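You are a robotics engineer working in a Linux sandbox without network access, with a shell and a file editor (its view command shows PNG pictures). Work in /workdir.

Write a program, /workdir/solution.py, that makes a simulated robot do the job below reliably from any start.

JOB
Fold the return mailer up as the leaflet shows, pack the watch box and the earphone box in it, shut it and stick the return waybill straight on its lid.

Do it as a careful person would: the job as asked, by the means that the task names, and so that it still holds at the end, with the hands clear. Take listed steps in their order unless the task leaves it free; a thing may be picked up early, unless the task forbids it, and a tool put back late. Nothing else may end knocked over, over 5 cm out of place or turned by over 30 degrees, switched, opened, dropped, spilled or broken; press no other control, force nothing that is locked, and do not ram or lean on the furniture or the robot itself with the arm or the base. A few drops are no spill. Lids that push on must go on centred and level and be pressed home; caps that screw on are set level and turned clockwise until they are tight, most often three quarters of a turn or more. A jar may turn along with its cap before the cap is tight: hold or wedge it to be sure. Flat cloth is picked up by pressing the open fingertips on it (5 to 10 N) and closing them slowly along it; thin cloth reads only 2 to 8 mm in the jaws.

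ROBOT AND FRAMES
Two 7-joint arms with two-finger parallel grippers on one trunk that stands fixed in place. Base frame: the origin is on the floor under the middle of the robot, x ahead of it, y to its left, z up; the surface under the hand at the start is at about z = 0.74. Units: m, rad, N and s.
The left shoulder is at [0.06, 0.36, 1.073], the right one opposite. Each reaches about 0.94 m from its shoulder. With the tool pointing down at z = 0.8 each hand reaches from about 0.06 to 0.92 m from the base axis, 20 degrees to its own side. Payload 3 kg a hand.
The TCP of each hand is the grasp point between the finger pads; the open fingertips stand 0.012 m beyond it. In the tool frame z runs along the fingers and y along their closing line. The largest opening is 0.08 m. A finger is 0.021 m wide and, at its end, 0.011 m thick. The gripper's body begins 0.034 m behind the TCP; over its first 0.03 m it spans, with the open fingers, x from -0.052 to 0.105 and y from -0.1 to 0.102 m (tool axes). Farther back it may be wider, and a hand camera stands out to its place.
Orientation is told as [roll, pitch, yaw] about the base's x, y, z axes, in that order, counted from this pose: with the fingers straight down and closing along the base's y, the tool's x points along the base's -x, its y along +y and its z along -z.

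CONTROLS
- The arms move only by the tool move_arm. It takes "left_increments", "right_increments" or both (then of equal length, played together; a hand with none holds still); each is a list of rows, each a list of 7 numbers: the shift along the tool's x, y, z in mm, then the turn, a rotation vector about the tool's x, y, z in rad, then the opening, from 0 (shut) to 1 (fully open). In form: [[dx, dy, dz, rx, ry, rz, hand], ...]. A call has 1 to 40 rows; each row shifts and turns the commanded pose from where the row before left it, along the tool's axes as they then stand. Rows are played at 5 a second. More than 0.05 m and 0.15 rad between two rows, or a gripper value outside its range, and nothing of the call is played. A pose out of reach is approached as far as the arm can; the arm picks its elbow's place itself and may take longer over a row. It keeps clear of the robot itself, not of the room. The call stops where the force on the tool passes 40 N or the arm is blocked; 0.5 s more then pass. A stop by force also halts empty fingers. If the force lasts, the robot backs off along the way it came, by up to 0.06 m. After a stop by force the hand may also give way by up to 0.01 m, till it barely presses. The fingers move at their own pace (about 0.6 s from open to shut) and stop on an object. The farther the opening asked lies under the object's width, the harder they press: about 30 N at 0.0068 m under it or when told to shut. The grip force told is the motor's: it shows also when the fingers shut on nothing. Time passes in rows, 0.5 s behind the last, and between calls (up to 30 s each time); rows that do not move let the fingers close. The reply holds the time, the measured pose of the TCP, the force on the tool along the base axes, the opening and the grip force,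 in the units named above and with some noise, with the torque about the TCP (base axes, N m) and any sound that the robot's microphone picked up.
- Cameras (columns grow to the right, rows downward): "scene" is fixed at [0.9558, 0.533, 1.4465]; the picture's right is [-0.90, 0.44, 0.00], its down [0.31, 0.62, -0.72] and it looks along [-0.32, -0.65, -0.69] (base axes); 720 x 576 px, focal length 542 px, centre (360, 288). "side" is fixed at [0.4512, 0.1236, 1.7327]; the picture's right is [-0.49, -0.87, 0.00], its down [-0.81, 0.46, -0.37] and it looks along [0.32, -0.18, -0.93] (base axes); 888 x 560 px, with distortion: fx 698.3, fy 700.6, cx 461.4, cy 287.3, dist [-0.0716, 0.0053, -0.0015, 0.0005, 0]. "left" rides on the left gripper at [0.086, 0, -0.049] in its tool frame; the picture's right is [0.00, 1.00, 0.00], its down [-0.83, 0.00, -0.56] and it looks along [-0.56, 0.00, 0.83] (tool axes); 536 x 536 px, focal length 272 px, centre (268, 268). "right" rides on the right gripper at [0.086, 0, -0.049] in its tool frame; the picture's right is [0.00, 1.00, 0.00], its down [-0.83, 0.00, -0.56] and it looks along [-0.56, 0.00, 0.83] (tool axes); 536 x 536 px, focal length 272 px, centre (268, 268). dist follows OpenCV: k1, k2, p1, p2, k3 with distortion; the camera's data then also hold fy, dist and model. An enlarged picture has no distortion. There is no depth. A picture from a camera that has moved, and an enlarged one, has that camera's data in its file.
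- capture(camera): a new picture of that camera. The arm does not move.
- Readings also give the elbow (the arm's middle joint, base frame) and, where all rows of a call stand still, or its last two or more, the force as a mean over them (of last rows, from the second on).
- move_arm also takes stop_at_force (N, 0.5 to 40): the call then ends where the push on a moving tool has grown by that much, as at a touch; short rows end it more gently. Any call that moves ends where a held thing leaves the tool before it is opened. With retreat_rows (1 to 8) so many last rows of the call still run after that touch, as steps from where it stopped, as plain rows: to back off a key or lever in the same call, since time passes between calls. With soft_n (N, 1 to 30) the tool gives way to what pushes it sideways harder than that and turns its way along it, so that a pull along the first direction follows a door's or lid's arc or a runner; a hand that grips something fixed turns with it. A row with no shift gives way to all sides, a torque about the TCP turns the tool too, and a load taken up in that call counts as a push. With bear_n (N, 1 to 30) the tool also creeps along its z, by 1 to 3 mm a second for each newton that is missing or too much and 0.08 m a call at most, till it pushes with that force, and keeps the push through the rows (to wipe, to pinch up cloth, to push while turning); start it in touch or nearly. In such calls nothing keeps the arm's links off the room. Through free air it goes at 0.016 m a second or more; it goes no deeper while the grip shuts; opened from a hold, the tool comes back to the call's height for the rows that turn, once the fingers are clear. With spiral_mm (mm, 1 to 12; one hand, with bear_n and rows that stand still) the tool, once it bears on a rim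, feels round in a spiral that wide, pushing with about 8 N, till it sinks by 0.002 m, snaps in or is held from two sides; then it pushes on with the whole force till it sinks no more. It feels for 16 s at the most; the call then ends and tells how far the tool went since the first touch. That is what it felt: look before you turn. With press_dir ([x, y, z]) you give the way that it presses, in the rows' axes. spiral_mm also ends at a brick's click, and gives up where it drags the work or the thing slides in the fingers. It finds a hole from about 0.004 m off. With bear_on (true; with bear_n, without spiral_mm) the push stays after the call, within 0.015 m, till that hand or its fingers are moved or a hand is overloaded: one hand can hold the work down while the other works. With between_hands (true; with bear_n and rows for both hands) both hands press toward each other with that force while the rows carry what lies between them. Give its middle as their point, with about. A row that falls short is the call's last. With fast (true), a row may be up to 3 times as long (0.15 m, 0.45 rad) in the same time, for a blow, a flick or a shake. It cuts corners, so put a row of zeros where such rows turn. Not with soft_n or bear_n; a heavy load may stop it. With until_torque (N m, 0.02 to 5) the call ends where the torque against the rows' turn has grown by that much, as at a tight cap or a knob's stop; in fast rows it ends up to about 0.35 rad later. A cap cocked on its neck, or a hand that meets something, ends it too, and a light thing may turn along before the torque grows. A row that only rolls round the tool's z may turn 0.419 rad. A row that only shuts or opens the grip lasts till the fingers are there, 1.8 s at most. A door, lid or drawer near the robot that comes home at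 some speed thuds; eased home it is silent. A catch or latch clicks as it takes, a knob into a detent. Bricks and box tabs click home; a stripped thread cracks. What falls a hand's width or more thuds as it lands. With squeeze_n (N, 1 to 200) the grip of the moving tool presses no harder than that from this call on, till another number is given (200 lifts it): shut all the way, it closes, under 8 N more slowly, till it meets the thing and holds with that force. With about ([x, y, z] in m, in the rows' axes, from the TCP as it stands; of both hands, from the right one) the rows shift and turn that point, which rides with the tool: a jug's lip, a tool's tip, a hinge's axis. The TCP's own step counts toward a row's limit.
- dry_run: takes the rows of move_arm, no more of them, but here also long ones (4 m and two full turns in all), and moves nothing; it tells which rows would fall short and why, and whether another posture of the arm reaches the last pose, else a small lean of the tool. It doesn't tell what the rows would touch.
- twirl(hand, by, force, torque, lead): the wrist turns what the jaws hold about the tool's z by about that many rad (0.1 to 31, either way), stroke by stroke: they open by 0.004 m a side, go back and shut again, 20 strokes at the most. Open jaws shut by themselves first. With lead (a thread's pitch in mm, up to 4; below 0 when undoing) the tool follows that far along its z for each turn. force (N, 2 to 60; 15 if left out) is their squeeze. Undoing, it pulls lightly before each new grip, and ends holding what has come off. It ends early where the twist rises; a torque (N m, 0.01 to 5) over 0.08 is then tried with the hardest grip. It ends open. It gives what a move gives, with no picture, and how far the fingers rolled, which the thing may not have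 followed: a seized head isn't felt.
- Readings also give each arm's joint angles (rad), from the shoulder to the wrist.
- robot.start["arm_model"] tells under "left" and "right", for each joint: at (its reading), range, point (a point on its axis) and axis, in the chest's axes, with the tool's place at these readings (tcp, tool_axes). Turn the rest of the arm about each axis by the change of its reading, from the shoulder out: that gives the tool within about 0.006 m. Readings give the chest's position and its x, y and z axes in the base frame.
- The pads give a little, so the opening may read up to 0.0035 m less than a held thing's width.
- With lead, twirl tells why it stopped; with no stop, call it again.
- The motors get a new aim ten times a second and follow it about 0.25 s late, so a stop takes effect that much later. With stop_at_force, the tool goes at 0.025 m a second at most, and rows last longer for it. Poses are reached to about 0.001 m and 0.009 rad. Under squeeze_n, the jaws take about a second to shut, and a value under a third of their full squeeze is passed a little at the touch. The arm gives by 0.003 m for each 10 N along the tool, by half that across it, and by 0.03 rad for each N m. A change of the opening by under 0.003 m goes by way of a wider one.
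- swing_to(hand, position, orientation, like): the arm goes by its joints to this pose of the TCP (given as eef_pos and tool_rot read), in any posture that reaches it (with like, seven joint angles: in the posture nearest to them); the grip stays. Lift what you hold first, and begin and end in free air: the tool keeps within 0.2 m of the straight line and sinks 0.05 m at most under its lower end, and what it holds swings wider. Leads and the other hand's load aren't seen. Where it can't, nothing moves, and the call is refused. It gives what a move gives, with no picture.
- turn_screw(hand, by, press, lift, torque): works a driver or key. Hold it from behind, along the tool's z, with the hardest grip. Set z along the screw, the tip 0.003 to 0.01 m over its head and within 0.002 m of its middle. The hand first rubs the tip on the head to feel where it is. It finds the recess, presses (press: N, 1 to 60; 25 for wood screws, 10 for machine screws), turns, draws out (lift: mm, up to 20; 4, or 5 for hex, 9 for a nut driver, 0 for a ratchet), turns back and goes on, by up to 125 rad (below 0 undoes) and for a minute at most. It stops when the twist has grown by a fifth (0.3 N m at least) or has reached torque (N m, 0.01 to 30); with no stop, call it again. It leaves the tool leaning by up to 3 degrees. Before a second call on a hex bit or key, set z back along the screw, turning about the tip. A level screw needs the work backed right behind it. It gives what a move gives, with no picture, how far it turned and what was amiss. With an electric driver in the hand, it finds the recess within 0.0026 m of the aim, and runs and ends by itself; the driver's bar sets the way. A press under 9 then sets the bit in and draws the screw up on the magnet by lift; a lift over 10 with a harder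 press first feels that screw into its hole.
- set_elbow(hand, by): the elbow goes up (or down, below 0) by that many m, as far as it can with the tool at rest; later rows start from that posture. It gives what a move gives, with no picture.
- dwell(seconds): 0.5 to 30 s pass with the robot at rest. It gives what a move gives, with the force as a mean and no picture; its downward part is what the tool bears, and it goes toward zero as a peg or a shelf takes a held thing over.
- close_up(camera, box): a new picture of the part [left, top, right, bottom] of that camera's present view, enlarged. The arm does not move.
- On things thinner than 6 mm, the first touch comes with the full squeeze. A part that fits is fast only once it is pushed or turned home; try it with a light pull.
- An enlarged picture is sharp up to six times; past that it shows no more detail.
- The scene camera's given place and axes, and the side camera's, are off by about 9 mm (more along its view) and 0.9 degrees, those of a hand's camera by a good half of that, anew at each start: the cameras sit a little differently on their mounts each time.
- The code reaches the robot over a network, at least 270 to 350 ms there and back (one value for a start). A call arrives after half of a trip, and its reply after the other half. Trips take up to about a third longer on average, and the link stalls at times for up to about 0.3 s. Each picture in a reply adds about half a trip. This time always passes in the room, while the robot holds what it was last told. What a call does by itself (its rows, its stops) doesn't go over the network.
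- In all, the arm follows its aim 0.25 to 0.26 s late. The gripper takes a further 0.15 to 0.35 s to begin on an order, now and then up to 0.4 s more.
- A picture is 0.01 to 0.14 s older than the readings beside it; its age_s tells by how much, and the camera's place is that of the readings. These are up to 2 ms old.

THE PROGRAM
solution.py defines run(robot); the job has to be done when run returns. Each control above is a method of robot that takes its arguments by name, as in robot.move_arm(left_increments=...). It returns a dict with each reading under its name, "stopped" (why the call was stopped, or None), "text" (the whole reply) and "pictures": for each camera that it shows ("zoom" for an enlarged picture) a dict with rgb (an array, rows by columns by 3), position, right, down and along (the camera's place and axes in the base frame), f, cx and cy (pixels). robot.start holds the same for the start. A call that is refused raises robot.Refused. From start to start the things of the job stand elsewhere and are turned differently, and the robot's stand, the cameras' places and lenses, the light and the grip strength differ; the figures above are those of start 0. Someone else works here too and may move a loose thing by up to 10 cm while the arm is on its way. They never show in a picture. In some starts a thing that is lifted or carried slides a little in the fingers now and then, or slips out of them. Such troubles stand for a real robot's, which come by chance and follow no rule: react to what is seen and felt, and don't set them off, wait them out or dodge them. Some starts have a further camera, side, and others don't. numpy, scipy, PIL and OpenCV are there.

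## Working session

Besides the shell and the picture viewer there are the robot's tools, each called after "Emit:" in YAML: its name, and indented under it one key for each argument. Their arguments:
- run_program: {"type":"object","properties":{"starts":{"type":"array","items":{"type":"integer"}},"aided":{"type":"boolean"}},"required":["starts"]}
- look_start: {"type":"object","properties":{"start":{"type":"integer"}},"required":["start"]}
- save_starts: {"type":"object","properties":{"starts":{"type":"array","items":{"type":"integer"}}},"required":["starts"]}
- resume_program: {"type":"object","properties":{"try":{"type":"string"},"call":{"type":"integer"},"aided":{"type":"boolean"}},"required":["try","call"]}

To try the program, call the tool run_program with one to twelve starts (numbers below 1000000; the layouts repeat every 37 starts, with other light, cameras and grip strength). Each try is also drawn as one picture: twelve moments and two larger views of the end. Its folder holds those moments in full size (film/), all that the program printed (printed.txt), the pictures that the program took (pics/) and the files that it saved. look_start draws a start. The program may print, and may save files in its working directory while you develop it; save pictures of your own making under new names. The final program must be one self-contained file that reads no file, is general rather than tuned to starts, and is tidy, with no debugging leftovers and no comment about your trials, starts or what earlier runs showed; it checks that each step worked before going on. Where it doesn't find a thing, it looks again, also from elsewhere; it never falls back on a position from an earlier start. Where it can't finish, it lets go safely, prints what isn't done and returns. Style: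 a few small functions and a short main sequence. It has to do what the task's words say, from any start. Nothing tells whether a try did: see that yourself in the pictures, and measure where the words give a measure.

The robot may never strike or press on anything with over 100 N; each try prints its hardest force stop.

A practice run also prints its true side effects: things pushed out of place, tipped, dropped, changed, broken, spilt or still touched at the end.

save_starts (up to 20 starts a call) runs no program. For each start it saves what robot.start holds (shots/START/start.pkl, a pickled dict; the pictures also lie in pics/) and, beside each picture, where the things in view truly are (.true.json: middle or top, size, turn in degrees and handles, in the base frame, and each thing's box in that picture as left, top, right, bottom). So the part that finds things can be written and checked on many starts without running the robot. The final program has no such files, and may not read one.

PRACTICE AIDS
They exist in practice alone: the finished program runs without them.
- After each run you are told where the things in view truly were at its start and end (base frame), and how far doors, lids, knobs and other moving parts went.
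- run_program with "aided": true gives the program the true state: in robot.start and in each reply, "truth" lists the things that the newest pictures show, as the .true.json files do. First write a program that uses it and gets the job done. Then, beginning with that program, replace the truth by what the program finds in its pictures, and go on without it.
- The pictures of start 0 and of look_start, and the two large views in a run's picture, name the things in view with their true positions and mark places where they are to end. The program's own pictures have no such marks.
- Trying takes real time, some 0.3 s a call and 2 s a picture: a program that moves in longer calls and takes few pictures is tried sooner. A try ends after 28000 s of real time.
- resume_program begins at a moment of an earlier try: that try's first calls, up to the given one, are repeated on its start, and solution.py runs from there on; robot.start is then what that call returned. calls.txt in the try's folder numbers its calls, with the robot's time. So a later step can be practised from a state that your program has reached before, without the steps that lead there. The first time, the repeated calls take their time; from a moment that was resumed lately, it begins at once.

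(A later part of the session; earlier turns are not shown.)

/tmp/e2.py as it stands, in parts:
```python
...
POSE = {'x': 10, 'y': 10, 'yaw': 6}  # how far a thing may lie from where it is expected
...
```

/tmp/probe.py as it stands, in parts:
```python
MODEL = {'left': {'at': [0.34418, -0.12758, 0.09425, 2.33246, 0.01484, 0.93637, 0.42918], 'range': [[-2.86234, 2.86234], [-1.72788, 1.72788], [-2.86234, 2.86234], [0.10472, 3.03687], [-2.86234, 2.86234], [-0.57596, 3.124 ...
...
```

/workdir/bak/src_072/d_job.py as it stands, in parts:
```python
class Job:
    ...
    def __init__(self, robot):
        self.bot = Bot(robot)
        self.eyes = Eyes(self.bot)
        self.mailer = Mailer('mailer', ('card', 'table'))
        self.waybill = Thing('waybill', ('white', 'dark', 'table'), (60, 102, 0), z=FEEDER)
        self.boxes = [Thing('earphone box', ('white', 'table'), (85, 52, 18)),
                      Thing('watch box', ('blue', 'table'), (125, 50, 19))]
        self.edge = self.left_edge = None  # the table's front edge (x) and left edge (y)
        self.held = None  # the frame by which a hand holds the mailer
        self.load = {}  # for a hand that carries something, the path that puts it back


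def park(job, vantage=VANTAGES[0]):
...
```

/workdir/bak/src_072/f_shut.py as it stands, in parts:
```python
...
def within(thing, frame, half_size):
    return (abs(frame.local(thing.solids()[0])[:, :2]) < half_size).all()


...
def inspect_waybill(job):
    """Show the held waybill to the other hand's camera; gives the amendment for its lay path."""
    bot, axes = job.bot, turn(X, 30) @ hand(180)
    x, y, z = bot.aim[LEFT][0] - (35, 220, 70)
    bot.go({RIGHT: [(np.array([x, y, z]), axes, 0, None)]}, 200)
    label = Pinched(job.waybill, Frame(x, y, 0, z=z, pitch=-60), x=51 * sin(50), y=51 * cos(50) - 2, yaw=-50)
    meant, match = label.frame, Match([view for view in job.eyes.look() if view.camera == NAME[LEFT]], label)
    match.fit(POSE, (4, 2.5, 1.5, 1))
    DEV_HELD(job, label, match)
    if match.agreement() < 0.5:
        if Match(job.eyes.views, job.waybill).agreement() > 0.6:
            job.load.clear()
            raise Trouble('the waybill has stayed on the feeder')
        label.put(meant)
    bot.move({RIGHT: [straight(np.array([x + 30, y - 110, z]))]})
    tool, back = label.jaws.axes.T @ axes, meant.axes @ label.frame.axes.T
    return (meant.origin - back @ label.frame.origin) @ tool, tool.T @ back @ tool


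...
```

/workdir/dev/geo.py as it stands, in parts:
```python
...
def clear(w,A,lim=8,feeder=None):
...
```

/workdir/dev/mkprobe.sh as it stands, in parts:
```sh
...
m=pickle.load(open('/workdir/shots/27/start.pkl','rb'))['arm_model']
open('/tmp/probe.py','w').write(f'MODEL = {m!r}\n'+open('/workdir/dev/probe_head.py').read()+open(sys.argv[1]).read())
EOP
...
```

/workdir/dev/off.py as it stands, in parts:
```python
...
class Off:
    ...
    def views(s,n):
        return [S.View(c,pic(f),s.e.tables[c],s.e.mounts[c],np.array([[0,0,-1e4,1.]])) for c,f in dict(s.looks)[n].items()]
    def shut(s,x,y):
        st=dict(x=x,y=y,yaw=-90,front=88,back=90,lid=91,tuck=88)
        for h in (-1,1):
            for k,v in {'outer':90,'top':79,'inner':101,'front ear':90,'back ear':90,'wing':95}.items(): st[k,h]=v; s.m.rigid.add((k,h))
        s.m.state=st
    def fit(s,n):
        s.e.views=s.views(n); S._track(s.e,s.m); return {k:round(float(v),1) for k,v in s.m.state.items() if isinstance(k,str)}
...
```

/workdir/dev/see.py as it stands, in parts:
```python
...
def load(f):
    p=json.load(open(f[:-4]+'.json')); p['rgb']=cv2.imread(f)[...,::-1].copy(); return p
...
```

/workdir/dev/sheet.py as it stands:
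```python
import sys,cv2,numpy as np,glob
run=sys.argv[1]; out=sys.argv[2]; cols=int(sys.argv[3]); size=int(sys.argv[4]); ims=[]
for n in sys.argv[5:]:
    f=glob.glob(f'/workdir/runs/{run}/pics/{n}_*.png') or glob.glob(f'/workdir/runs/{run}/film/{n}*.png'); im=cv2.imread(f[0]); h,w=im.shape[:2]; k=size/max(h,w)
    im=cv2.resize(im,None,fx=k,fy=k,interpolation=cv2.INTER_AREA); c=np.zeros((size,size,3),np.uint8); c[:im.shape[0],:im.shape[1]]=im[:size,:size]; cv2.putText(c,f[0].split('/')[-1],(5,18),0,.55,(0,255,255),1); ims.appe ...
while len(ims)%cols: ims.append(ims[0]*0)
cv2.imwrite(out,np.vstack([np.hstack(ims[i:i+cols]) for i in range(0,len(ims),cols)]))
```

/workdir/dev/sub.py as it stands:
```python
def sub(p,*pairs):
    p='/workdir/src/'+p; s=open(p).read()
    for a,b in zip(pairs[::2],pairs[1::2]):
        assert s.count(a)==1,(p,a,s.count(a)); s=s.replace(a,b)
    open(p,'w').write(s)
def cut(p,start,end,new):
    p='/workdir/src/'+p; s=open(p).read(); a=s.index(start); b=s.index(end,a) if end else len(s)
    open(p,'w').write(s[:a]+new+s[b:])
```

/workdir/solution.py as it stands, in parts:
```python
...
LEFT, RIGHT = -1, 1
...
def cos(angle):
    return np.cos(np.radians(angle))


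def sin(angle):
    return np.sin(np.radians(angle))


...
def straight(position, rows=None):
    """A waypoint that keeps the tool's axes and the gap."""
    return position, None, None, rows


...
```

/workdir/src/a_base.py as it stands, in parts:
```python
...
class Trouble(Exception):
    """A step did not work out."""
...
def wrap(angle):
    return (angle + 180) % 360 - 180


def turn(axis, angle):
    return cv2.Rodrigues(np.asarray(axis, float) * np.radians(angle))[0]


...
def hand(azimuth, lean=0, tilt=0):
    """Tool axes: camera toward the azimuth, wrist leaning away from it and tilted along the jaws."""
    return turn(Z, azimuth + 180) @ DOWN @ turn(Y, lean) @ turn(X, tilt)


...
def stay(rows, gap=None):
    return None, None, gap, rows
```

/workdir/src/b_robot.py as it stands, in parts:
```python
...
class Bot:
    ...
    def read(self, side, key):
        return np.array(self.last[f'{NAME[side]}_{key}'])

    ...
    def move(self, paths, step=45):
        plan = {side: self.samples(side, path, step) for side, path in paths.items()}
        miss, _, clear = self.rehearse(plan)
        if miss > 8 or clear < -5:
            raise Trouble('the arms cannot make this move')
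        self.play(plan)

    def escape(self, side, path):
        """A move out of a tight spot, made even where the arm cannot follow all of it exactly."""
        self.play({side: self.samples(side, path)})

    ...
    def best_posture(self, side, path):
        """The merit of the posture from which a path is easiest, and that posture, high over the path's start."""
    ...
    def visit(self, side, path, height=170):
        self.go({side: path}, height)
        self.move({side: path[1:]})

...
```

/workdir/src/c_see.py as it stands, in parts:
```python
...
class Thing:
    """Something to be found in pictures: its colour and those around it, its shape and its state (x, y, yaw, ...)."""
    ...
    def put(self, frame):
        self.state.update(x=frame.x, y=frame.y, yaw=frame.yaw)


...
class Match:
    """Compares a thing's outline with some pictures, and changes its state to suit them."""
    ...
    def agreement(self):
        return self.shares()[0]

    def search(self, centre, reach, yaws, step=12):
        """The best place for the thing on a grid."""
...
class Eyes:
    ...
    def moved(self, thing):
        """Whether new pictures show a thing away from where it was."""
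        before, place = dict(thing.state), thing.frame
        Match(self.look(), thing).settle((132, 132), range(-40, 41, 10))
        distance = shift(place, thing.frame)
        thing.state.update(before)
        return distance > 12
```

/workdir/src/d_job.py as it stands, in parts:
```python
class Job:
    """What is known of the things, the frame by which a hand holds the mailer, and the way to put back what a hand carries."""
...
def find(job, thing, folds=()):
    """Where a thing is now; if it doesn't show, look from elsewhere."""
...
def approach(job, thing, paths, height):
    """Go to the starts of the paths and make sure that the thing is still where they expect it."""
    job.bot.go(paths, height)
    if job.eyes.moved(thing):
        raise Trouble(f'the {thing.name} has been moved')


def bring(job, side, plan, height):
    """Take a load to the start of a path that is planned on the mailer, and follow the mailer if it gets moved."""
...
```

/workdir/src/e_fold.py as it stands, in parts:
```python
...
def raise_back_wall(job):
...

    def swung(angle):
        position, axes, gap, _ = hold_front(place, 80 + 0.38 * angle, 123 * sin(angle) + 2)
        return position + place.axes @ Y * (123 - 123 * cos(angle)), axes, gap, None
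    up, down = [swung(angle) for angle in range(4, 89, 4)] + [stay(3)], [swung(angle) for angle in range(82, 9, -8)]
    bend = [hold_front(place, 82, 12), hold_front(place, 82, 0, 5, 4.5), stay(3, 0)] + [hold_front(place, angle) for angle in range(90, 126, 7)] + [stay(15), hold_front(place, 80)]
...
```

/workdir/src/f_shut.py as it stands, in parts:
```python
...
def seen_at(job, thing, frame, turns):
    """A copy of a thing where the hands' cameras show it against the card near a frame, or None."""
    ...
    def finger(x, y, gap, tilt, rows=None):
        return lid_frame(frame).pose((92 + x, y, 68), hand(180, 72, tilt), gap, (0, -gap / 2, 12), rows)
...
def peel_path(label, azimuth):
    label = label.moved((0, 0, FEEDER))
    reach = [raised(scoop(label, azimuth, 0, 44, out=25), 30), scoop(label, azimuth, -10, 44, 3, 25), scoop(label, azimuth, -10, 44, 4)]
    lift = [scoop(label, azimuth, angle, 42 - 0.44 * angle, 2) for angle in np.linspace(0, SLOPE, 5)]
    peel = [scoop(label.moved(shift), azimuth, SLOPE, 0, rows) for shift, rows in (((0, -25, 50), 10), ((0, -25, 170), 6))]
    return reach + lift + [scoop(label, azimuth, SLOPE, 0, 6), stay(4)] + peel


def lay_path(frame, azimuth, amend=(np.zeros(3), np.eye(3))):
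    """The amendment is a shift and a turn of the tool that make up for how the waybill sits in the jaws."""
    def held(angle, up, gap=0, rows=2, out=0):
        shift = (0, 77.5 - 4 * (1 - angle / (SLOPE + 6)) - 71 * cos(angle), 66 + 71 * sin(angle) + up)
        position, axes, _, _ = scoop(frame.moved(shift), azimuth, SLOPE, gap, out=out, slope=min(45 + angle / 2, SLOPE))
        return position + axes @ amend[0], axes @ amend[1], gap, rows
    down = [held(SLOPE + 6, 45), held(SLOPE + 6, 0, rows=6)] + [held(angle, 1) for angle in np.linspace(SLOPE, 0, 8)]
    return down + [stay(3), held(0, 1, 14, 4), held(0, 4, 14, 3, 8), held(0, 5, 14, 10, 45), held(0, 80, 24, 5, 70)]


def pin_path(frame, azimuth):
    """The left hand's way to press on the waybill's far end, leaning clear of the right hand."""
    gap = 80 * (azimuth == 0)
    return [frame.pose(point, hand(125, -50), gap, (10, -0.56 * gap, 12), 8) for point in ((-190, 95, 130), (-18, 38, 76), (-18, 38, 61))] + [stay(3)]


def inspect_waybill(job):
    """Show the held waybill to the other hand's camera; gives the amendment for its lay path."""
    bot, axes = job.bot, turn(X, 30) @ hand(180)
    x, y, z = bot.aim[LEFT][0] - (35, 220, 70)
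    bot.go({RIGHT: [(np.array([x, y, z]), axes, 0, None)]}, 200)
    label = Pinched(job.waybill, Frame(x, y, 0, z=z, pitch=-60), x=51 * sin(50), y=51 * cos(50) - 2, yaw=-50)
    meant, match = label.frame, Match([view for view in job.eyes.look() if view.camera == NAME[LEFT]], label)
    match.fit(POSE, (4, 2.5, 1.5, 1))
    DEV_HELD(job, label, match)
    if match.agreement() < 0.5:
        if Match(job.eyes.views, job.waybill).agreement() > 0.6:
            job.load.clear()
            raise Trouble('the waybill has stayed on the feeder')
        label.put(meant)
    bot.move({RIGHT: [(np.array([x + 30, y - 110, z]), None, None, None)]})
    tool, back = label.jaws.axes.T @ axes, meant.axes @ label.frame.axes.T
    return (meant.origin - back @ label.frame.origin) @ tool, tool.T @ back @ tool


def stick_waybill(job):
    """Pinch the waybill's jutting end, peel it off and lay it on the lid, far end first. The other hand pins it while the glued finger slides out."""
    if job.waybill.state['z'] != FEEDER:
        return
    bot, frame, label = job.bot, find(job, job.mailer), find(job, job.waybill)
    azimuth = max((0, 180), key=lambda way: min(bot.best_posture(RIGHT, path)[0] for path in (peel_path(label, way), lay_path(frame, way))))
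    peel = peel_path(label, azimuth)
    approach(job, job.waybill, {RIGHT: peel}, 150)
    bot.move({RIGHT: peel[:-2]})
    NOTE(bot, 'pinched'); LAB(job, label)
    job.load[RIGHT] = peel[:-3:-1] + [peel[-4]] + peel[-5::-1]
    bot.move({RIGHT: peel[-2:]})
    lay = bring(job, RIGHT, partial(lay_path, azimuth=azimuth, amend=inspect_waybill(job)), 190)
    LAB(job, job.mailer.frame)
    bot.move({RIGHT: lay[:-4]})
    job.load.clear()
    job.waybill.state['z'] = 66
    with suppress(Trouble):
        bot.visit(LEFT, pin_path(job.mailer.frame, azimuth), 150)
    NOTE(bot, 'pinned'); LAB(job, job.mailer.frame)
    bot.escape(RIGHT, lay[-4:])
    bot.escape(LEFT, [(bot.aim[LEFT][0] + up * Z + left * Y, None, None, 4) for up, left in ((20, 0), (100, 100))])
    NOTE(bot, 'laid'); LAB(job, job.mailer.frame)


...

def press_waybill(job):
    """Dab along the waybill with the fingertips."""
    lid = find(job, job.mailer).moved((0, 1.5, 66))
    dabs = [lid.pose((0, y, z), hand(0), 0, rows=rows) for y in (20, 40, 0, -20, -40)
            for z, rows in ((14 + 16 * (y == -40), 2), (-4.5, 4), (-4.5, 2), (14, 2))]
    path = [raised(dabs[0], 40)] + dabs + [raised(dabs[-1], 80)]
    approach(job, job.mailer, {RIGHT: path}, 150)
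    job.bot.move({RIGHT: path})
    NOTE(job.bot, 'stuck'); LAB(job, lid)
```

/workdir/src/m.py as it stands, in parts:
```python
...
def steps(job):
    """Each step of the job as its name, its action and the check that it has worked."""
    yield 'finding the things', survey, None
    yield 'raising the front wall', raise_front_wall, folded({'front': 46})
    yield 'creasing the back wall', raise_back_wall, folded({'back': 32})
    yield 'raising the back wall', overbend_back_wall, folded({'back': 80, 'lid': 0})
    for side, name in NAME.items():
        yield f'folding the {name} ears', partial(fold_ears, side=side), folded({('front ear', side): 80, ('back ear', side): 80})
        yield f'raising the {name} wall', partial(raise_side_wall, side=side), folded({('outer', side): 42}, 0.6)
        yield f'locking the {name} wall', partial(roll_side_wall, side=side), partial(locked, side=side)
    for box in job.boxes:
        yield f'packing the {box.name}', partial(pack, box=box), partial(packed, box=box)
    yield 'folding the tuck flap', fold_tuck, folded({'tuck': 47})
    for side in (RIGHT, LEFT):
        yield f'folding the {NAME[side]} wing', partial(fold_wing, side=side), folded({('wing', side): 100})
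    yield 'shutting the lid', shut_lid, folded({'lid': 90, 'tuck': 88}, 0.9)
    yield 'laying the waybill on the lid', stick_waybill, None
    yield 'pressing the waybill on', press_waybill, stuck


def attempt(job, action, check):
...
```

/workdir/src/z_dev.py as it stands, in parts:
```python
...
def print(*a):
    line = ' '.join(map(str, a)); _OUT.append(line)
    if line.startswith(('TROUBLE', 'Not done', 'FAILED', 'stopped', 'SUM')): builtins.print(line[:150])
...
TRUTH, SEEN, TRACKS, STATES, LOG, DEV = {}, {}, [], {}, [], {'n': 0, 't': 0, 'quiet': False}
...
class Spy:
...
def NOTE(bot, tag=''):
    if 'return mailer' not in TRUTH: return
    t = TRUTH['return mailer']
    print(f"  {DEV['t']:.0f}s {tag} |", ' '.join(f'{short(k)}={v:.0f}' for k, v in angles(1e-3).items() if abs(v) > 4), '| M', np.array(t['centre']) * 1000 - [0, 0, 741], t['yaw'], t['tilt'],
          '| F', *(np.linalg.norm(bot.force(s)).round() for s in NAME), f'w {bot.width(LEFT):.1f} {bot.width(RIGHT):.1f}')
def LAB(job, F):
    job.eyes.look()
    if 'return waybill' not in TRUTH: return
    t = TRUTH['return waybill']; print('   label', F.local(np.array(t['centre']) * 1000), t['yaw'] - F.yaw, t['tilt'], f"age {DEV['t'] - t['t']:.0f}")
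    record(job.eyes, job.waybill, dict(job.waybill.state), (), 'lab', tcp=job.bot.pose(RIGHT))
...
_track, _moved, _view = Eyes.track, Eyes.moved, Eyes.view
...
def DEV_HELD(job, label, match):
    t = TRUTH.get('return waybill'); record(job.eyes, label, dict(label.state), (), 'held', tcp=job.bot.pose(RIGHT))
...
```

```bash
cd /workdir && cp -r src bak/src_075 && python3 - <<'E'
import sys; sys.path.insert(0,'/workdir/dev')
from sub import *
sub('d_job.py',"""        self.load = {}  # for a hand that carries something, the path that puts it back
""","""        self.load = {}  # for a hand that carries something, the path that puts it back
        self.pinch = None  # the azimuth of the right hand about the waybill, once it has taken that
""")
sub('f_shut.py',"(-18, 38, 76), (-18, 38, 61))","(-18, 26, 78), (-18, 26, 61))",
"""to press on the waybill's far end,""","""to press on the waybill's far half,""")
cut('f_shut.py','    if match.agreement() < 0.5:','    bot.move({RIGHT: [straight(np.array([x + 30',
"""    if match.agreement() < 0.5:
        if Match(job.eyes.views, job.waybill).agreement() > 0.6:
            job.load, job.pinch = {}, None
            raise Trouble('the waybill is still on the feeder')
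        label.put(meant)
""")
cut('f_shut.py','def stick_waybill','def press_waybill','''def take_waybill(job):
    """Peel the waybill off the feeder, or pinch it again if it has stayed glued to a finger."""
    bot, frame = job.bot, find(job, job.mailer)
    if job.pinch is None:
        label = find(job, job.waybill)
        azimuth = max((0, 180), key=lambda way: min(bot.best_posture(RIGHT, path)[0]
                                                    for path in (peel_path(label, way), lay_path(frame, way))))
        peel = peel_path(label, azimuth)
        approach(job, job.waybill, {RIGHT: peel}, 150)
        bot.move({RIGHT: peel[:-2]})
        NOTE(bot, 'pinched'); LAB(job, label)
        job.pinch, onward = azimuth, peel[-2:]
    else:
        peel, onward = peel_path(job.waybill.frame, job.pinch), [stay(8, 0)]
    job.load[RIGHT] = peel[:-3:-1] + peel[-4::-1]
    bot.move({RIGHT: onward})


def lay_waybill(job):
    """Lay the waybill on the lid. The other hand pins it while the glued finger slides out."""
    if job.pinch is not None and on_lid(job):
        return
    take_waybill(job)
    bot, lay = job.bot, bring(job, RIGHT, partial(lay_path, azimuth=job.pinch, amend=inspect_waybill(job)), 190)
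    LAB(job, job.mailer.frame)
    bot.move({RIGHT: lay[:-4]})
    job.load.clear()
    with suppress(Trouble):
        bot.visit(LEFT, pin_path(job.mailer.frame, job.pinch), 150)
    NOTE(bot, 'pinned'); LAB(job, job.mailer.frame)
    bot.escape(RIGHT, lay[-4:])
    bot.escape(LEFT, [straight(bot.aim[LEFT][0] + up * Z + left * Y, 4) for up, left in ((20, 0), (100, 100))])
    NOTE(bot, 'laid'); LAB(job, job.mailer.frame)


def on_lid(job):
    """The waybill as the pictures show it on the lid, or None."""
    return seen_at(job, job.waybill, find(job, job.mailer).moved((0, 0, 66)), range(-30, 31, 10))


def stuck(job):
    """Whether the waybill lies straight on the lid."""
    label, lid = on_lid(job), job.mailer.frame
    return bool(label) and abs(wrap(label.frame.yaw - lid.yaw)) < 8 and within(label, lid, (95, 68))


''')
sub('m.py',"stick_waybill, None","lay_waybill, on_lid")
E
./mk >/dev/null; cat > /tmp/cal.py <<'E'
import sys,pickle; sys.path.insert(0,'/workdir/dev')
from off import *
o=Off('072_start138'); o.shut(500,-80); print(o.fit(443)); 
w=S.Thing('waybill',('white','dark','table'),(60,102,0),z=S.FEEDER); w.farthest=900
V=o.views(o.looks[1][0])+o.views(o.looks[2][0]); w.state.update(S.Match(V,w).search((640,0),(320,560),np.arange(-180,0,15))); 
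o.e.views=o.views(o.looks[-13][0]); print(o.looks[-13][0],S._track(o.e,w),w.state)
pickle.dump(dict(mounts=o.e.mounts,tables=o.e.tables,mailer=o.m.state,rigid=o.m.rigid,waybill=w.state),open('/workdir/dev/cal138.pkl','wb'))
for n in (448,458,463): print(n,o.fit(n))
E
python3 /tmp/cal.py
```

```text
{'x': 499.1, 'y': -85.4, 'yaw': -90.3, 'front': 84.7, 'back': 92.5, 'lid': 91.2, 'tuck': 89.7}
426 True {'z': 75, 'x': np.float64(441.0657527878011), 'y': np.float64(-417.9744505395935), 'yaw': np.float64(-54.805320797830454)}
448 {'x': 498.2, 'y': -85.2, 'yaw': -90.8, 'front': 84.7, 'back': 92.7, 'lid': 91.2, 'tuck': 89.7}
458 {'x': 480.6, 'y': -85.1, 'yaw': -89.6, 'front': 90.4, 'back': 91.8, 'lid': 91.2, 'tuck': 89.7}
463 {'x': 481.2, 'y': -81.3, 'yaw': -89.9, 'front': 90.8, 'back': 91.6, 'lid': 90.0, 'tuck': 89.7}
```

```bash
cd /workdir && cat > dev/mkjob.sh <<'E'
python3 - "$1" <<'EOP'
import pickle,sys,base64
m=pickle.load(open('/workdir/shots/27/start.pkl','rb'))['arm_model']
c=base64.b64encode(open('/workdir/dev/cal138.pkl','rb').read())
open('/tmp/probe.py','w').write(f'MODEL = {m!r}\nCAL = pickle.loads(base64.b64decode({c!r}))\n'+'''
def setjob(robot):
    robot.start.setdefault('arm_model', MODEL); robot.start['pictures'] = {}
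    job = Job(Spy(robot)); bot = job.bot; bot.gap = {LEFT: 0, RIGHT: 0}
    bot.aim[LEFT] = (bot.aim[LEFT][0] - (0, 0, 2.3), bot.aim[LEFT][1]); bot.aim[RIGHT] = (bot.aim[RIGHT][0] - (0, 0, 1), bot.aim[RIGHT][1])
    job.eyes.mounts, job.eyes.tables, job.eyes.moment = CAL['mounts'], CAL['tables'], None
    job.mailer.state, job.mailer.rigid, job.waybill.state, job.edge, job.left_edge, job.pinch = CAL['mailer'], CAL['rigid'], CAL['waybill'], 385, 435, 180
    job.waybill.farthest = 900
    return job
def run(robot):
    try: probe(setjob(robot))
    finally: builtins.print('\\n'.join(_OUT)); pickle.dump(dict(tracks=TRACKS, states=STATES, log=LOG), open('dev.pkl', 'wb'))
'''+open(sys.argv[1]).read())
EOP
./mk probe=/tmp/probe.py
E
cat > /tmp/p1.py <<'E'
def probe(job):
    bot = job.bot; p = bot.aim[RIGHT][0]
    bot.escape(LEFT, [straight(bot.aim[LEFT][0] + up * Z + left * Y, 4) for up, left in ((20, 0), (100, 100))])
    bot.escape(RIGHT, [straight(p + (0, 0, 25), 5)] + [(p + d, None, gap, rows) for d, gap, rows in (((-8, 0, 40), 14, 3), ((-70, 0, 90), 24, 5))])
    LAB(job, job.mailer.frame)
    print('on lid', on_lid(job))
    for step in list(steps(job))[-2:]:
        print('==', step[0], attempt(job, *step))
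    LAB(job, job.mailer.frame)
E
sh dev/mkjob.sh /tmp/p1.py
```

```text
(no output)
```

Emit:
resume_program:
  try: "072_start138"
  call: 421
  aided: true

```text
start 138: the program ran to its end; ended at 1305 s after 144 calls; force stops 0; side effects: none; picture: runs/076_start138/film.png
truly, at the start (base frame, m): return mailer middle [0.437, -0.061, 0.741], turned -91.0 degrees; watch box middle [0.523, 0.268, 0.749], turned 73.0 degrees; return mailer inside top [0.441, -0.061, 0.743], turned -91.0 degrees; earphone box middle [0.721, 0.178, 0.749], turned -1.0 degrees; return waybill middle [0.441, -0.419, 0.815], turned -56.0 degrees; return mailer right inner wall middle [0.434, -0.265, 0.741], turned to 0.0 degrees (shut 90.0, open 0.0); label feeder middle [0.467, -0.401, 0.777], turned -56.0 degrees; return mailer right wall top middle [0.434, -0.231, 0.741], turned to 0.0 degrees (shut 90.0, open 0.0); return mailer right back ear middle [0.526, -0.19, 0.741], turned to 0.0 degrees (shut 90.0, open 0.0); return mailer right outer wall middle [0.435, -0.196, 0.741], turned to 0.0 degrees (shut 90.0, open 0.0); return mailer right lid wing middle [0.62, -0.179, 0.741], turned to 0.0 degrees (shut 90.0, open 0.0); return mailer right front ear middle [0.343, -0.187, 0.741], turned to 0.0 degrees (shut 90.0, open 0.0); return mailer back wall middle [0.53, -0.063, 0.741], turned to -0.0 degrees (shut 90.0, open 0.0); return mailer lid middle [0.621, -0.064, 0.741], turned to -0.0 degrees (shut 90.0, open 0.0); return mailer front wall middle [0.344, -0.06, 0.741], turned to 0.0 degrees (shut 90.0, open 0.0); return mailer left lid wing middle [0.624, 0.051, 0.741], turned to 0.0 degrees (shut 90.0, open 0.0)
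truly, at the end (base frame, m): return mailer middle [0.51, -0.087, 0.741], turned -89.0 degrees; return waybill middle [0.503, -0.046, 0.804], turned -48.0 degrees; label feeder middle [0.467, -0.401, 0.777], turned -56.0 degrees; barrel plug middle [0.584, -0.51, 0.746], turned -90.0 degrees; return mailer left wall top middle [0.508, 0.014, 0.805], turned to 81.1 degrees (shut 90.0, open 0.0); return mailer right wall top middle [0.513, -0.187, 0.805], turned to 81.6 degrees (shut 90.0, open 0.0); barrel plug middle [0.584, -0.557, 0.746], turned -90.0 degrees; lock lead middle [0.468, -0.534, 0.743]; return mailer left outer wall middle [0.508, 0.017, 0.773], turned to 89.6 degrees (shut 90.0, open 0.0); return mailer right outer wall middle [0.513, -0.19, 0.773], turned to 89.6 degrees (shut 90.0, open 0.0); return mailer left inner wall middle [0.508, 0.01, 0.775], turned to 98.1 degrees (shut 90.0, open 0.0); return mailer right inner wall middle [0.513, -0.183, 0.774], turned to 97.7 degrees (shut 90.0, open 0.0); return mailer right lid wing middle [0.514, -0.178, 0.779], turned to 91.2 degrees (shut 90.0, open 0.0); barrel plug middle [0.584, -0.606, 0.746], turned -90.0 degrees; lock lead middle [0.468, -0.63, 0.743]; barrel plug middle [0.584, -0.653, 0.746], turned -90.0 degrees
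truly, parts that move: return mailer right inner wall turns from 90 (shut) to 0 (open) degrees: 0 at the start, 0 to 97.7 on the way, 97.7 at the end; return mailer right wall top turns from 90 (shut) to 0 (open) degrees: 0 at the start, 0 to 81.6 on the way, 81.6 at the end; return mailer right back ear turns from 90 (shut) to 0 (open) degrees: 0 at the start, 0 to 0 on the way, 0 at the end; return mailer right outer wall turns from 90 (shut) to 0 (open) degrees: 0 at the start, 0 to 89.6 on the way, 89.6 at the end; return mailer right lid wing turns from 90 (shut) to 0 (open) degrees: 0 at the start, 0 to 91.2 on the way, 91.2 at the end; return mailer right front ear turns from 90 (shut) to 0 (open) degrees: 0 at the start, 0 to 89.5 on the way, 89.5 at the end; return mailer back wall turns from 90 (shut) to 0 (open) degrees: -0 at the start, -0 to 91.2 on the way, 90.2 at the end; return mailer lid turns from 90 (shut) to 0 (open) degrees: -0 at the start, -0 to 92 on the way, 92 at the end
back=91 tuck=89 front=89 Lwing=101 Ltop=81 Linner=98 Louter=90 Lfear=90 Rtop=82 Rwing=91 Router=90 | M [507. -87.   0.] -89.0 0 | F 0.0 2.0 w 0.0 24.1
   label [-43.3 -83.  142. ] 41.54925893937963 50 age 0
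   packed? waybill [12.  39.9  0. ] -1 0.01 err [-40.1 294.   -0.3]
laying the waybill on the lid: it has not worked
   packed? waybill [14.  41.9  0. ] -3 0.01 err [-38.1 292.1  -2.7]
   held [-43.5 -19.1  20.7] 0.26 true [-36.4  23.9  -3.2] -1.0 65
   label [-41.3  24.3 165. ] 32.567391336582986 59 age 0
  1174s pinned | lid=91 back=91 tuck=89 front=89 Lwing=101 Ltop=81 Linner=98 Louter=90 Lfear=90 Rtop=82 Rwing=91 Rinner=98 Router=90 | M [507. -87.   0.] -89.0 0 | F 11.0 5.0 w 0.0 0.3
   label [-38.4   3.2  86. ] 38.567391336582986 32 age 0
  1184s laid | lid=91 back=91 tuck=89 front=89 Lwing=101 Ltop=81 Linner=98 Louter=90 Lfear=90 Rtop=82 Rwing=91 Router=90 | M [509. -87.   0.] -89.0 0 | F 1.0 0.0 w 0.0 24.2
   label [-41.5  -5.7  65. ] 41.567391336582986 1 age 0
   packed? waybill [-42.4  -8.7   0. ] 34 0.91 err [-1.2  0.6 -6.2]
== laying the waybill on the lid True
  1215s stuck | lid=91 back=91 tuck=88 front=89 Ltop=81 Linner=98 Louter=90 Rtop=82 Rwing=91 Rinner=98 Router=90 | M [509. -87.   0.] -89.0 0 | F 1.0 0.0 w 79.7 0.0
   label [-41.6  -9.1  -1. ] 40.66385076553436 2 age 0
   packed? waybill [-42.9  -8.    0. ] 34 0.9 err [-0.3  1.2 -6.4]
pressing the waybill on: it has not worked
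  1242s stuck | lid=92 back=91 tuck=88 front=89 Ltop=81 Linner=98 Louter=90 Rtop=82 Rwing=91 Rinner=98 Router=90 | M [510. -87.   0.] -89.0 0 | F 0.0 0.0 w 79.7 0.1
   label [-41.6  -8.3  -2. ] 40.64254640111379 2 age 0
   packed? waybill [-43.1  -6.9   0. ] 33 0.9 err [-0.3  1.6 -7.3]
pressing the waybill on: it has not worked
  1270s stuck | lid=92 back=90 tuck=88 front=89 Ltop=81 Linner=98 Louter=90 Rtop=82 Rwing=91 Rinner=98 Router=90 | M [510. -87.   0.] -89.0 0 | F 1.0 1.0 w 79.7 0.0
   label [-41.5  -8.1  -2. ] 40.66178296071797 2 age 0
   packed? waybill [-42.7  -7.1   0. ] 34 0.9 err [-0.2  1.3 -6.7]
pressing the waybill on: it has not worked
  1298s stuck | lid=92 back=90 tuck=88 front=89 Ltop=81 Linner=98 Louter=90 Rtop=82 Rwing=91 Rinner=98 Router=90 | M [510. -87.   0.] -89.0 0 | F 1.0 1.0 w 79.7 0.0
   label [-41.4  -7.4  -2. ] 40.76034517331091 2 age 0
   packed? waybill [-43.2  -6.5   0. ] 33 0.9 err [-0.5  1.9 -7.3]
pressing the waybill on: it has not worked
== pressing the waybill on False
   label [-41.3  -6.1  64. ] 40.64866667564685 2 age 0
```

```bash
cd /workdir && ls runs/076_start138/pics | grep png | head -60 | tr '\n' ' '; python3 - <<'E'
import pickle
d=pickle.load(open('/workdir/runs/076_start138/dev.pkl','rb'))
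for t in d['tracks']: print(t['n'],t['t'],t['kind'],t['name'],[(v[0],v[1]) for v in t['views']])
E
```

```text
475_scene.png 476_left.png 477_right.png 478_side.png 480_scene.png 481_left.png 482_right.png 483_side.png 486_scene.png 487_left.png 488_right.png 489_side.png 491_scene.png 492_left.png 493_right.png 494_side.png 496_scene.png 497_left.png 498_right.png 499_side.png 503_scene.png 504_left.png 505_right.png 506_side.png 509_scene.png 510_left.png 511_right.png 512_side.png 514_scene.png 515_left.png 516_right.png 517_side.png 520_scene.png 521_left.png 522_right.png 523_side.png 525_scene.png 526_left.png 527_right.png 528_side.png 530_scene.png 531_left.png 532_right.png 533_side.png 537_scene.png 538_left.png 539_right.png 540_side.png 543_scene.png 544_left.png 545_right.png 546_side.png 548_scene.png 549_left.png 550_right.png 551_side.png 553_scene.png 554_left.png 555_right.png 556_side.png 6 1063.7 lab waybill [('scene', 0), ('left', 0), ('right', 0), ('side', 0)]
11 1072.4 track mailer [('scene', 1), ('left', 1), ('right', 1), ('side', 1)]
11 1072.4 track mailer [('scene', 1), ('left', 1), ('right', 1), ('side', 1)]
11 1072.4 track mailer [('scene', 1), ('left', 1), ('right', 1), ('side', 1)]
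17 1085.8 held waybill [('scene', 2), ('left', 2), ('right', 2), ('side', 2)]
22 1089.4 track mailer [('scene', 3), ('left', 3), ('right', 3), ('side', 3)]
27 1096.3 moved mailer [('scene', 4), ('left', 4), ('right', 4), ('side', 4)]
27 1096.3 lab waybill [('scene', 4), ('left', 4), ('right', 4), ('side', 4)]
34 1114.2 lab waybill [('scene', 5), ('left', 5), ('right', 5), ('side', 5)]
40 1124.4 lab waybill [('scene', 6), ('left', 6), ('right', 6), ('side', 6)]
45 1133.1 track mailer [('scene', 7), ('left', 7), ('right', 7), ('side', 7)]
45 1133.1 track mailer [('scene', 7), ('left', 7), ('right', 7), ('side', 7)]
45 1133.1 track mailer [('scene', 7), ('left', 7), ('right', 7), ('side', 7)]
51 1145.6 held waybill [('scene', 8), ('left', 8), ('right', 8), ('side', 8)]
56 1149.1 track mailer [('scene', 9), ('left', 9), ('right', 9), ('side', 9)]
61 1156.0 moved mailer [('scene', 10), ('left', 10), ('right', 10), ('side', 10)]
61 1156.0 lab waybill [('scene', 10), ('left', 10), ('right', 10), ('side', 10)]
68 1174.0 lab waybill [('scene', 11), ('left', 11), ('right', 11), ('side', 11)]
74 1184.2 lab waybill [('scene', 12), ('left', 12), ('right', 12), ('side', 12)]
79 1193.0 track mailer [('scene', 13), ('left', 13), ('right', 13), ('side', 13)]
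79 1193.0 track mailer [('scene', 13), ('left', 13), ('right', 13), ('side', 13)]
84 1200.1 moved mailer [('scene', 14), ('left', 14), ('right', 14), ('side', 14)]
90 1214.8 lab waybill [('scene', 15), ('left', 15), ('right', 15), ('side', 15)]
95 1220.1 track mailer [('scene', 16), ('left', 16), ('right', 16), ('side', 16)]
95 1220.1 track mailer [('scene', 16), ('left', 16), ('right', 16), ('side', 16)]
100 1227.2 moved mailer [('scene', 17), ('left', 17), ('right', 17), ('side', 17)]
106 1241.8 lab waybill [('scene', 18), ('left', 18), ('right', 18), ('side', 18)]
111 1247.0 track mailer [('scene', 19), ('left', 19), ('right', 19), ('side', 19)]
111 1247.0 track mailer [('scene', 19), ('left', 19), ('right', 19), ('side', 19)]
117 1255.8 moved mailer [('scene', 20), ('left', 20), ('right', 20), ('side', 20)]
123 1270.4 lab waybill [('scene', 21), ('left', 21), ('right', 21), ('side', 21)]
128 1275.7 track mailer [('scene', 22), ('left', 22), ('right', 22), ('side', 22)]
128 1275.7 track mailer [('scene', 22), ('left', 22), ('right', 22), ('side', 22)]
133 1283.0 moved mailer [('scene', 23), ('left', 23), ('right', 23), ('side', 23)]
139 1297.7 lab waybill [('scene', 24), ('left', 24), ('right', 24), ('side', 24)]
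144 1302.9 track mailer [('scene', 25), ('left', 25), ('right', 25), ('side', 25)]
144 1302.9 lab waybill [('scene', 25), ('left', 25), ('right', 25), ('side', 25)]
```

```bash
cd /workdir && python3 dev/sheet.py 076_start138 /tmp/s.png 4 460 475 476 477 482 487 488 503 505 515 520 521 522; python3 - <<'E'
import re
for l in open('/workdir/runs/076_start138/printed.txt'): print(l[:220].rstrip())
E
```

```text
   label [ -0.1 -83.1 136. ] 0.25178244618517454 52 age 0
   packed? waybill [ -5.2 -31.3   0. ] 3 0.04 err [-103.1  307.5    3.4]
on lid None
   packed? waybill [ -1.8 -31.6   0. ] 0 0.04 err [-103.4  304.1    0.1]
   held [-48.6 -23.2   3. ] 0.36 true [-43.2  20.6  -4.9] 3.0 65
   label [-43.4  20.  169. ] 40.54925893937963 59 age 0
  1114s pinned | lid=91 back=91 tuck=88 front=84 Lwing=101 Ltop=81 Linner=98 Louter=90 Lfear=90 Rtop=82 Rwing=91 Rinner=98 Router=90 | M [507. -87.   0.] -89.0 0 | F 10.0 14.0 w 0.0 0.4
   label [-42.6  -3.   87. ] 45.54925893937963 37 age 0
  1124s laid | lid=91 back=91 tuck=89 front=89 Lwing=101 Ltop=81 Linner=98 Louter=90 Lfear=90 Rtop=82 Rwing=91 Router=90 | M [507. -87.   0.] -89.0 0 | F 0.0 2.0 w 0.0 24.1
   label [-43.3 -83.  142. ] 41.54925893937963 50 age 0
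   packed? waybill [12.  39.9  0. ] -1 0.01 err [-40.1 294.   -0.3]
laying the waybill on the lid: it has not worked
   packed? waybill [14.  41.9  0. ] -3 0.01 err [-38.1 292.1  -2.7]
   held [-43.5 -19.1  20.7] 0.26 true [-36.4  23.9  -3.2] -1.0 65
   label [-41.3  24.3 165. ] 32.567391336582986 59 age 0
  1174s pinned | lid=91 back=91 tuck=89 front=89 Lwing=101 Ltop=81 Linner=98 Louter=90 Lfear=90 Rtop=82 Rwing=91 Rinner=98 Router=90 | M [507. -87.   0.] -89.0 0 | F 11.0 5.0 w 0.0 0.3
   label [-38.4   3.2  86. ] 38.567391336582986 32 age 0
  1184s laid | lid=91 back=91 tuck=89 front=89 Lwing=101 Ltop=81 Linner=98 Louter=90 Lfear=90 Rtop=82 Rwing=91 Router=90 | M [509. -87.   0.] -89.0 0 | F 1.0 0.0 w 0.0 24.2
   label [-41.5  -5.7  65. ] 41.567391336582986 1 age 0
   packed? waybill [-42.4  -8.7   0. ] 34 0.91 err [-1.2  0.6 -6.2]
== laying the waybill on the lid True
  1215s stuck | lid=91 back=91 tuck=88 front=89 Ltop=81 Linner=98 Louter=90 Rtop=82 Rwing=91 Rinner=98 Router=90 | M [509. -87.   0.] -89.0 0 | F 1.0 0.0 w 79.7 0.0
   label [-41.6  -9.1  -1. ] 40.66385076553436 2 age 0
   packed? waybill [-42.9  -8.    0. ] 34 0.9 err [-0.3  1.2 -6.4]
pressing the waybill on: it has not worked
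  1242s stuck | lid=92 back=91 tuck=88 front=89 Ltop=81 Linner=98 Louter=90 Rtop=82 Rwing=91 Rinner=98 Router=90 | M [510. -87.   0.] -89.0 0 | F 0.0 0.0 w 79.7 0.1
   label [-41.6  -8.3  -2. ] 40.64254640111379 2 age 0
   packed? waybill [-43.1  -6.9   0. ] 33 0.9 err [-0.3  1.6 -7.3]
pressing the waybill on: it has not worked
  1270s stuck | lid=92 back=90 tuck=88 front=89 Ltop=81 Linner=98 Louter=90 Rtop=82 Rwing=91 Rinner=98 Router=90 | M [510. -87.   0.] -89.0 0 | F 1.0 1.0 w 79.7 0.0
   label [-41.5  -8.1  -2. ] 40.66178296071797 2 age 0
   packed? waybill [-42.7  -7.1   0. ] 34 0.9 err [-0.2  1.3 -6.7]
pressing the waybill on: it has not worked
  1298s stuck | lid=92 back=90 tuck=88 front=89 Ltop=81 Linner=98 Louter=90 Rtop=82 Rwing=91 Rinner=98 Router=90 | M [510. -87.   0.] -89.0 0 | F 1.0 1.0 w 79.7 0.0
   label [-41.4  -7.4  -2. ] 40.76034517331091 2 age 0
   packed? waybill [-43.2  -6.5   0. ] 33 0.9 err [-0.5  1.9 -7.3]
pressing the waybill on: it has not worked
== pressing the waybill on False
   label [-41.3  -6.1  64. ] 40.64866667564685 2 age 0
```

View /tmp/s.png

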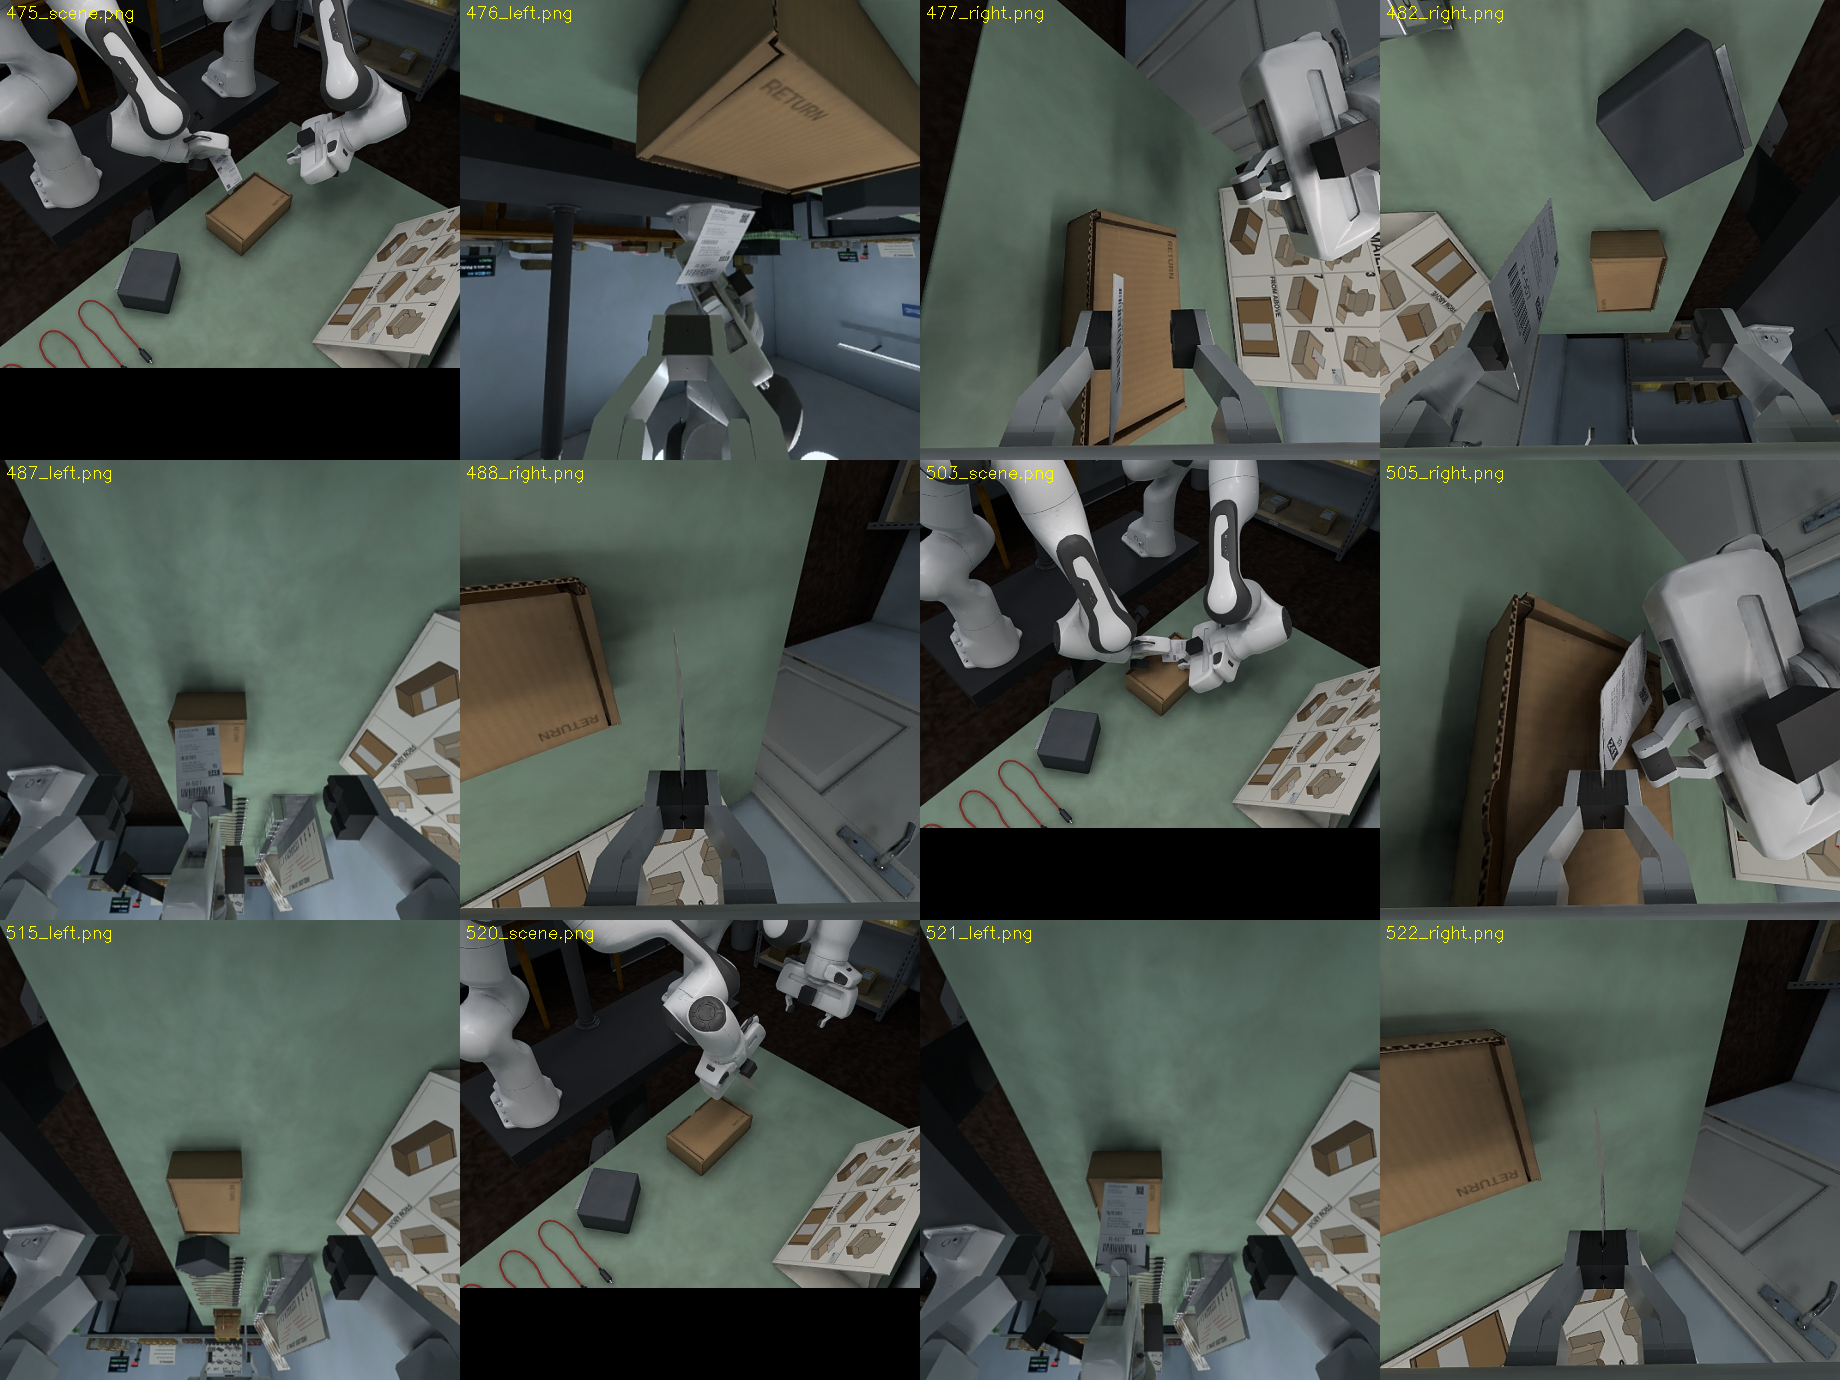

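```bash
cd /workdir && rm -r src && cp -r bak/src_075 src && python3 - <<'E'
import sys; sys.path.insert(0,'/workdir/dev')
from sub import *
sub('f_shut.py',"(-18, 38, 76), (-18, 38, 61))","(-18, 26, 78), (-18, 26, 61))",
"""to press on the waybill's far end,""","""to press on the waybill's far half,""",
"""    \"\"\"Lay the waybill down far end first and slide out. The amendment makes up for how it sits in the jaws.\"\"\"""",
"""    \"\"\"Lay the waybill down far end first, slide out and shut again; amended for how it sits in the jaws.\"\"\"""",
"""    return down + [stay(3), held(0, 1, 14, 4), held(0, 4, 14, 3, 8), held(0, 5, 14, 10, 45), held(0, 80, 24, 5, 70)]
""","""    away = [held(0, 1, 14, 4), held(0, 4, 14, 3, 8), held(0, 5, 14, 10, 45), held(0, 80, 24, 5, 70), stay(6, 0)]
    return down + [stay(3)] + away
""",
"""    bot, axes = job.bot, turn(X, 30) @ hand(180)
""","""    def swung(angle):
        return {'x': 51 * sin(angle), 'y': 51 * cos(angle) - 2, 'yaw': -angle}
    bot, axes = job.bot, turn(X, 30) @ hand(180)
""",
"x=51 * sin(50), y=51 * cos(50) - 2, yaw=-50)","**swung(50))",
"""    match.fit(POSE, (4, 2.5, 1.5, 1))
    DEV_HELD""","""    label.state.update(min(map(swung, range(-10, 91, 10)), key=match.cost))
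    match.fit(POSE, (4, 2.5, 1.5, 1))
    DEV_HELD""")
cut('f_shut.py','def stick_waybill','def press_waybill','''def peel_waybill(job):
    """Take the waybill off the feeder with the right hand; gives the azimuth at which that holds it."""
    bot, frame, label = job.bot, find(job, job.mailer), find(job, job.waybill)
    azimuth = max((0, 180), key=lambda way: min(bot.best_posture(RIGHT, path)[0]
                                                for path in (peel_path(label, way), lay_path(frame, way))))
    peel = peel_path(label, azimuth)
    approach(job, job.waybill, {RIGHT: peel}, 150)
    bot.move({RIGHT: peel[:-2]})
    NOTE(bot, 'pinched'); LAB(job, label)
    job.load[RIGHT] = peel[:-3:-1] + peel[-4::-1]
    bot.move({RIGHT: peel[-2:]})
    return azimuth


def lay_waybill(job, azimuth):
    """Lay the held waybill on the lid. The other hand pins it while the glued finger slides out."""
    bot, lay = job.bot, bring(job, RIGHT, partial(lay_path, azimuth=azimuth, amend=inspect_waybill(job)), 190)
    LAB(job, job.mailer.frame)
    bot.move({RIGHT: lay[:-5]})
    way_back = job.load.pop(RIGHT)
    with suppress(Trouble):
        bot.visit(LEFT, pin_path(job.mailer.frame, azimuth), 150)
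    NOTE(bot, 'pinned'); LAB(job, job.mailer.frame)
    bot.escape(RIGHT, lay[-5:])
    bot.escape(LEFT, [straight(bot.aim[LEFT][0] + up * Z + left * Y, 4) for up, left in ((20, 0), (100, 100))])
    NOTE(bot, 'laid'); LAB(job, job.mailer.frame)
    job.load[RIGHT] = way_back


def stick_waybill(job):
    """Peel the waybill off and lay it on the lid; lay it again if it has come away with the finger."""
    if on_lid(job):
        return
    azimuth = peel_waybill(job)
    for _ in range(3):
        lay_waybill(job, azimuth)
        if on_lid(job):
            job.load.clear()
            return
    raise Trouble('the waybill does not stay on the lid')


def on_lid(job):
    """The waybill as the pictures show it on the lid, or None."""
    return seen_at(job, job.waybill, find(job, job.mailer).moved((0, 0, 66)), range(-30, 31, 10))


def stuck(job):
    """Whether the waybill lies straight on the lid."""
    label, lid = on_lid(job), job.mailer.frame
    return bool(label) and abs(wrap(label.frame.yaw - lid.yaw)) < 8 and within(label, lid, (95, 68))


''')
sub('m.py',"stick_waybill, None","stick_waybill, on_lid")
E
./mk > /dev/null; ls dev; cat dev/held.py 2>/dev/null
```

```text
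cal138.pkl
chk.py
d.py
d_shut_054.py
dry.py
e1.py
e2.py
e3.py
e4.py
env.py
ev.py
fake.py
g.py
geo.py
kin.py
lab.py
last.py
lay.py
layouts.pkl
lib.py
lint.py
log.py
m_047.py
meet.py
mk
mkjob.sh
mkprobe.sh
mont.py
mv.py
off.py
p1.py
p2.py
p3.py
p_ear.py
packed.py
probe_head.py
probe_pin.py
rep.py
scan.py
seat.py
see.py
sh.py
sheet.py
states.py
sub.py
t1.py
t2.py
t3.py
tail.py
top.py
topview.py
x.py
```

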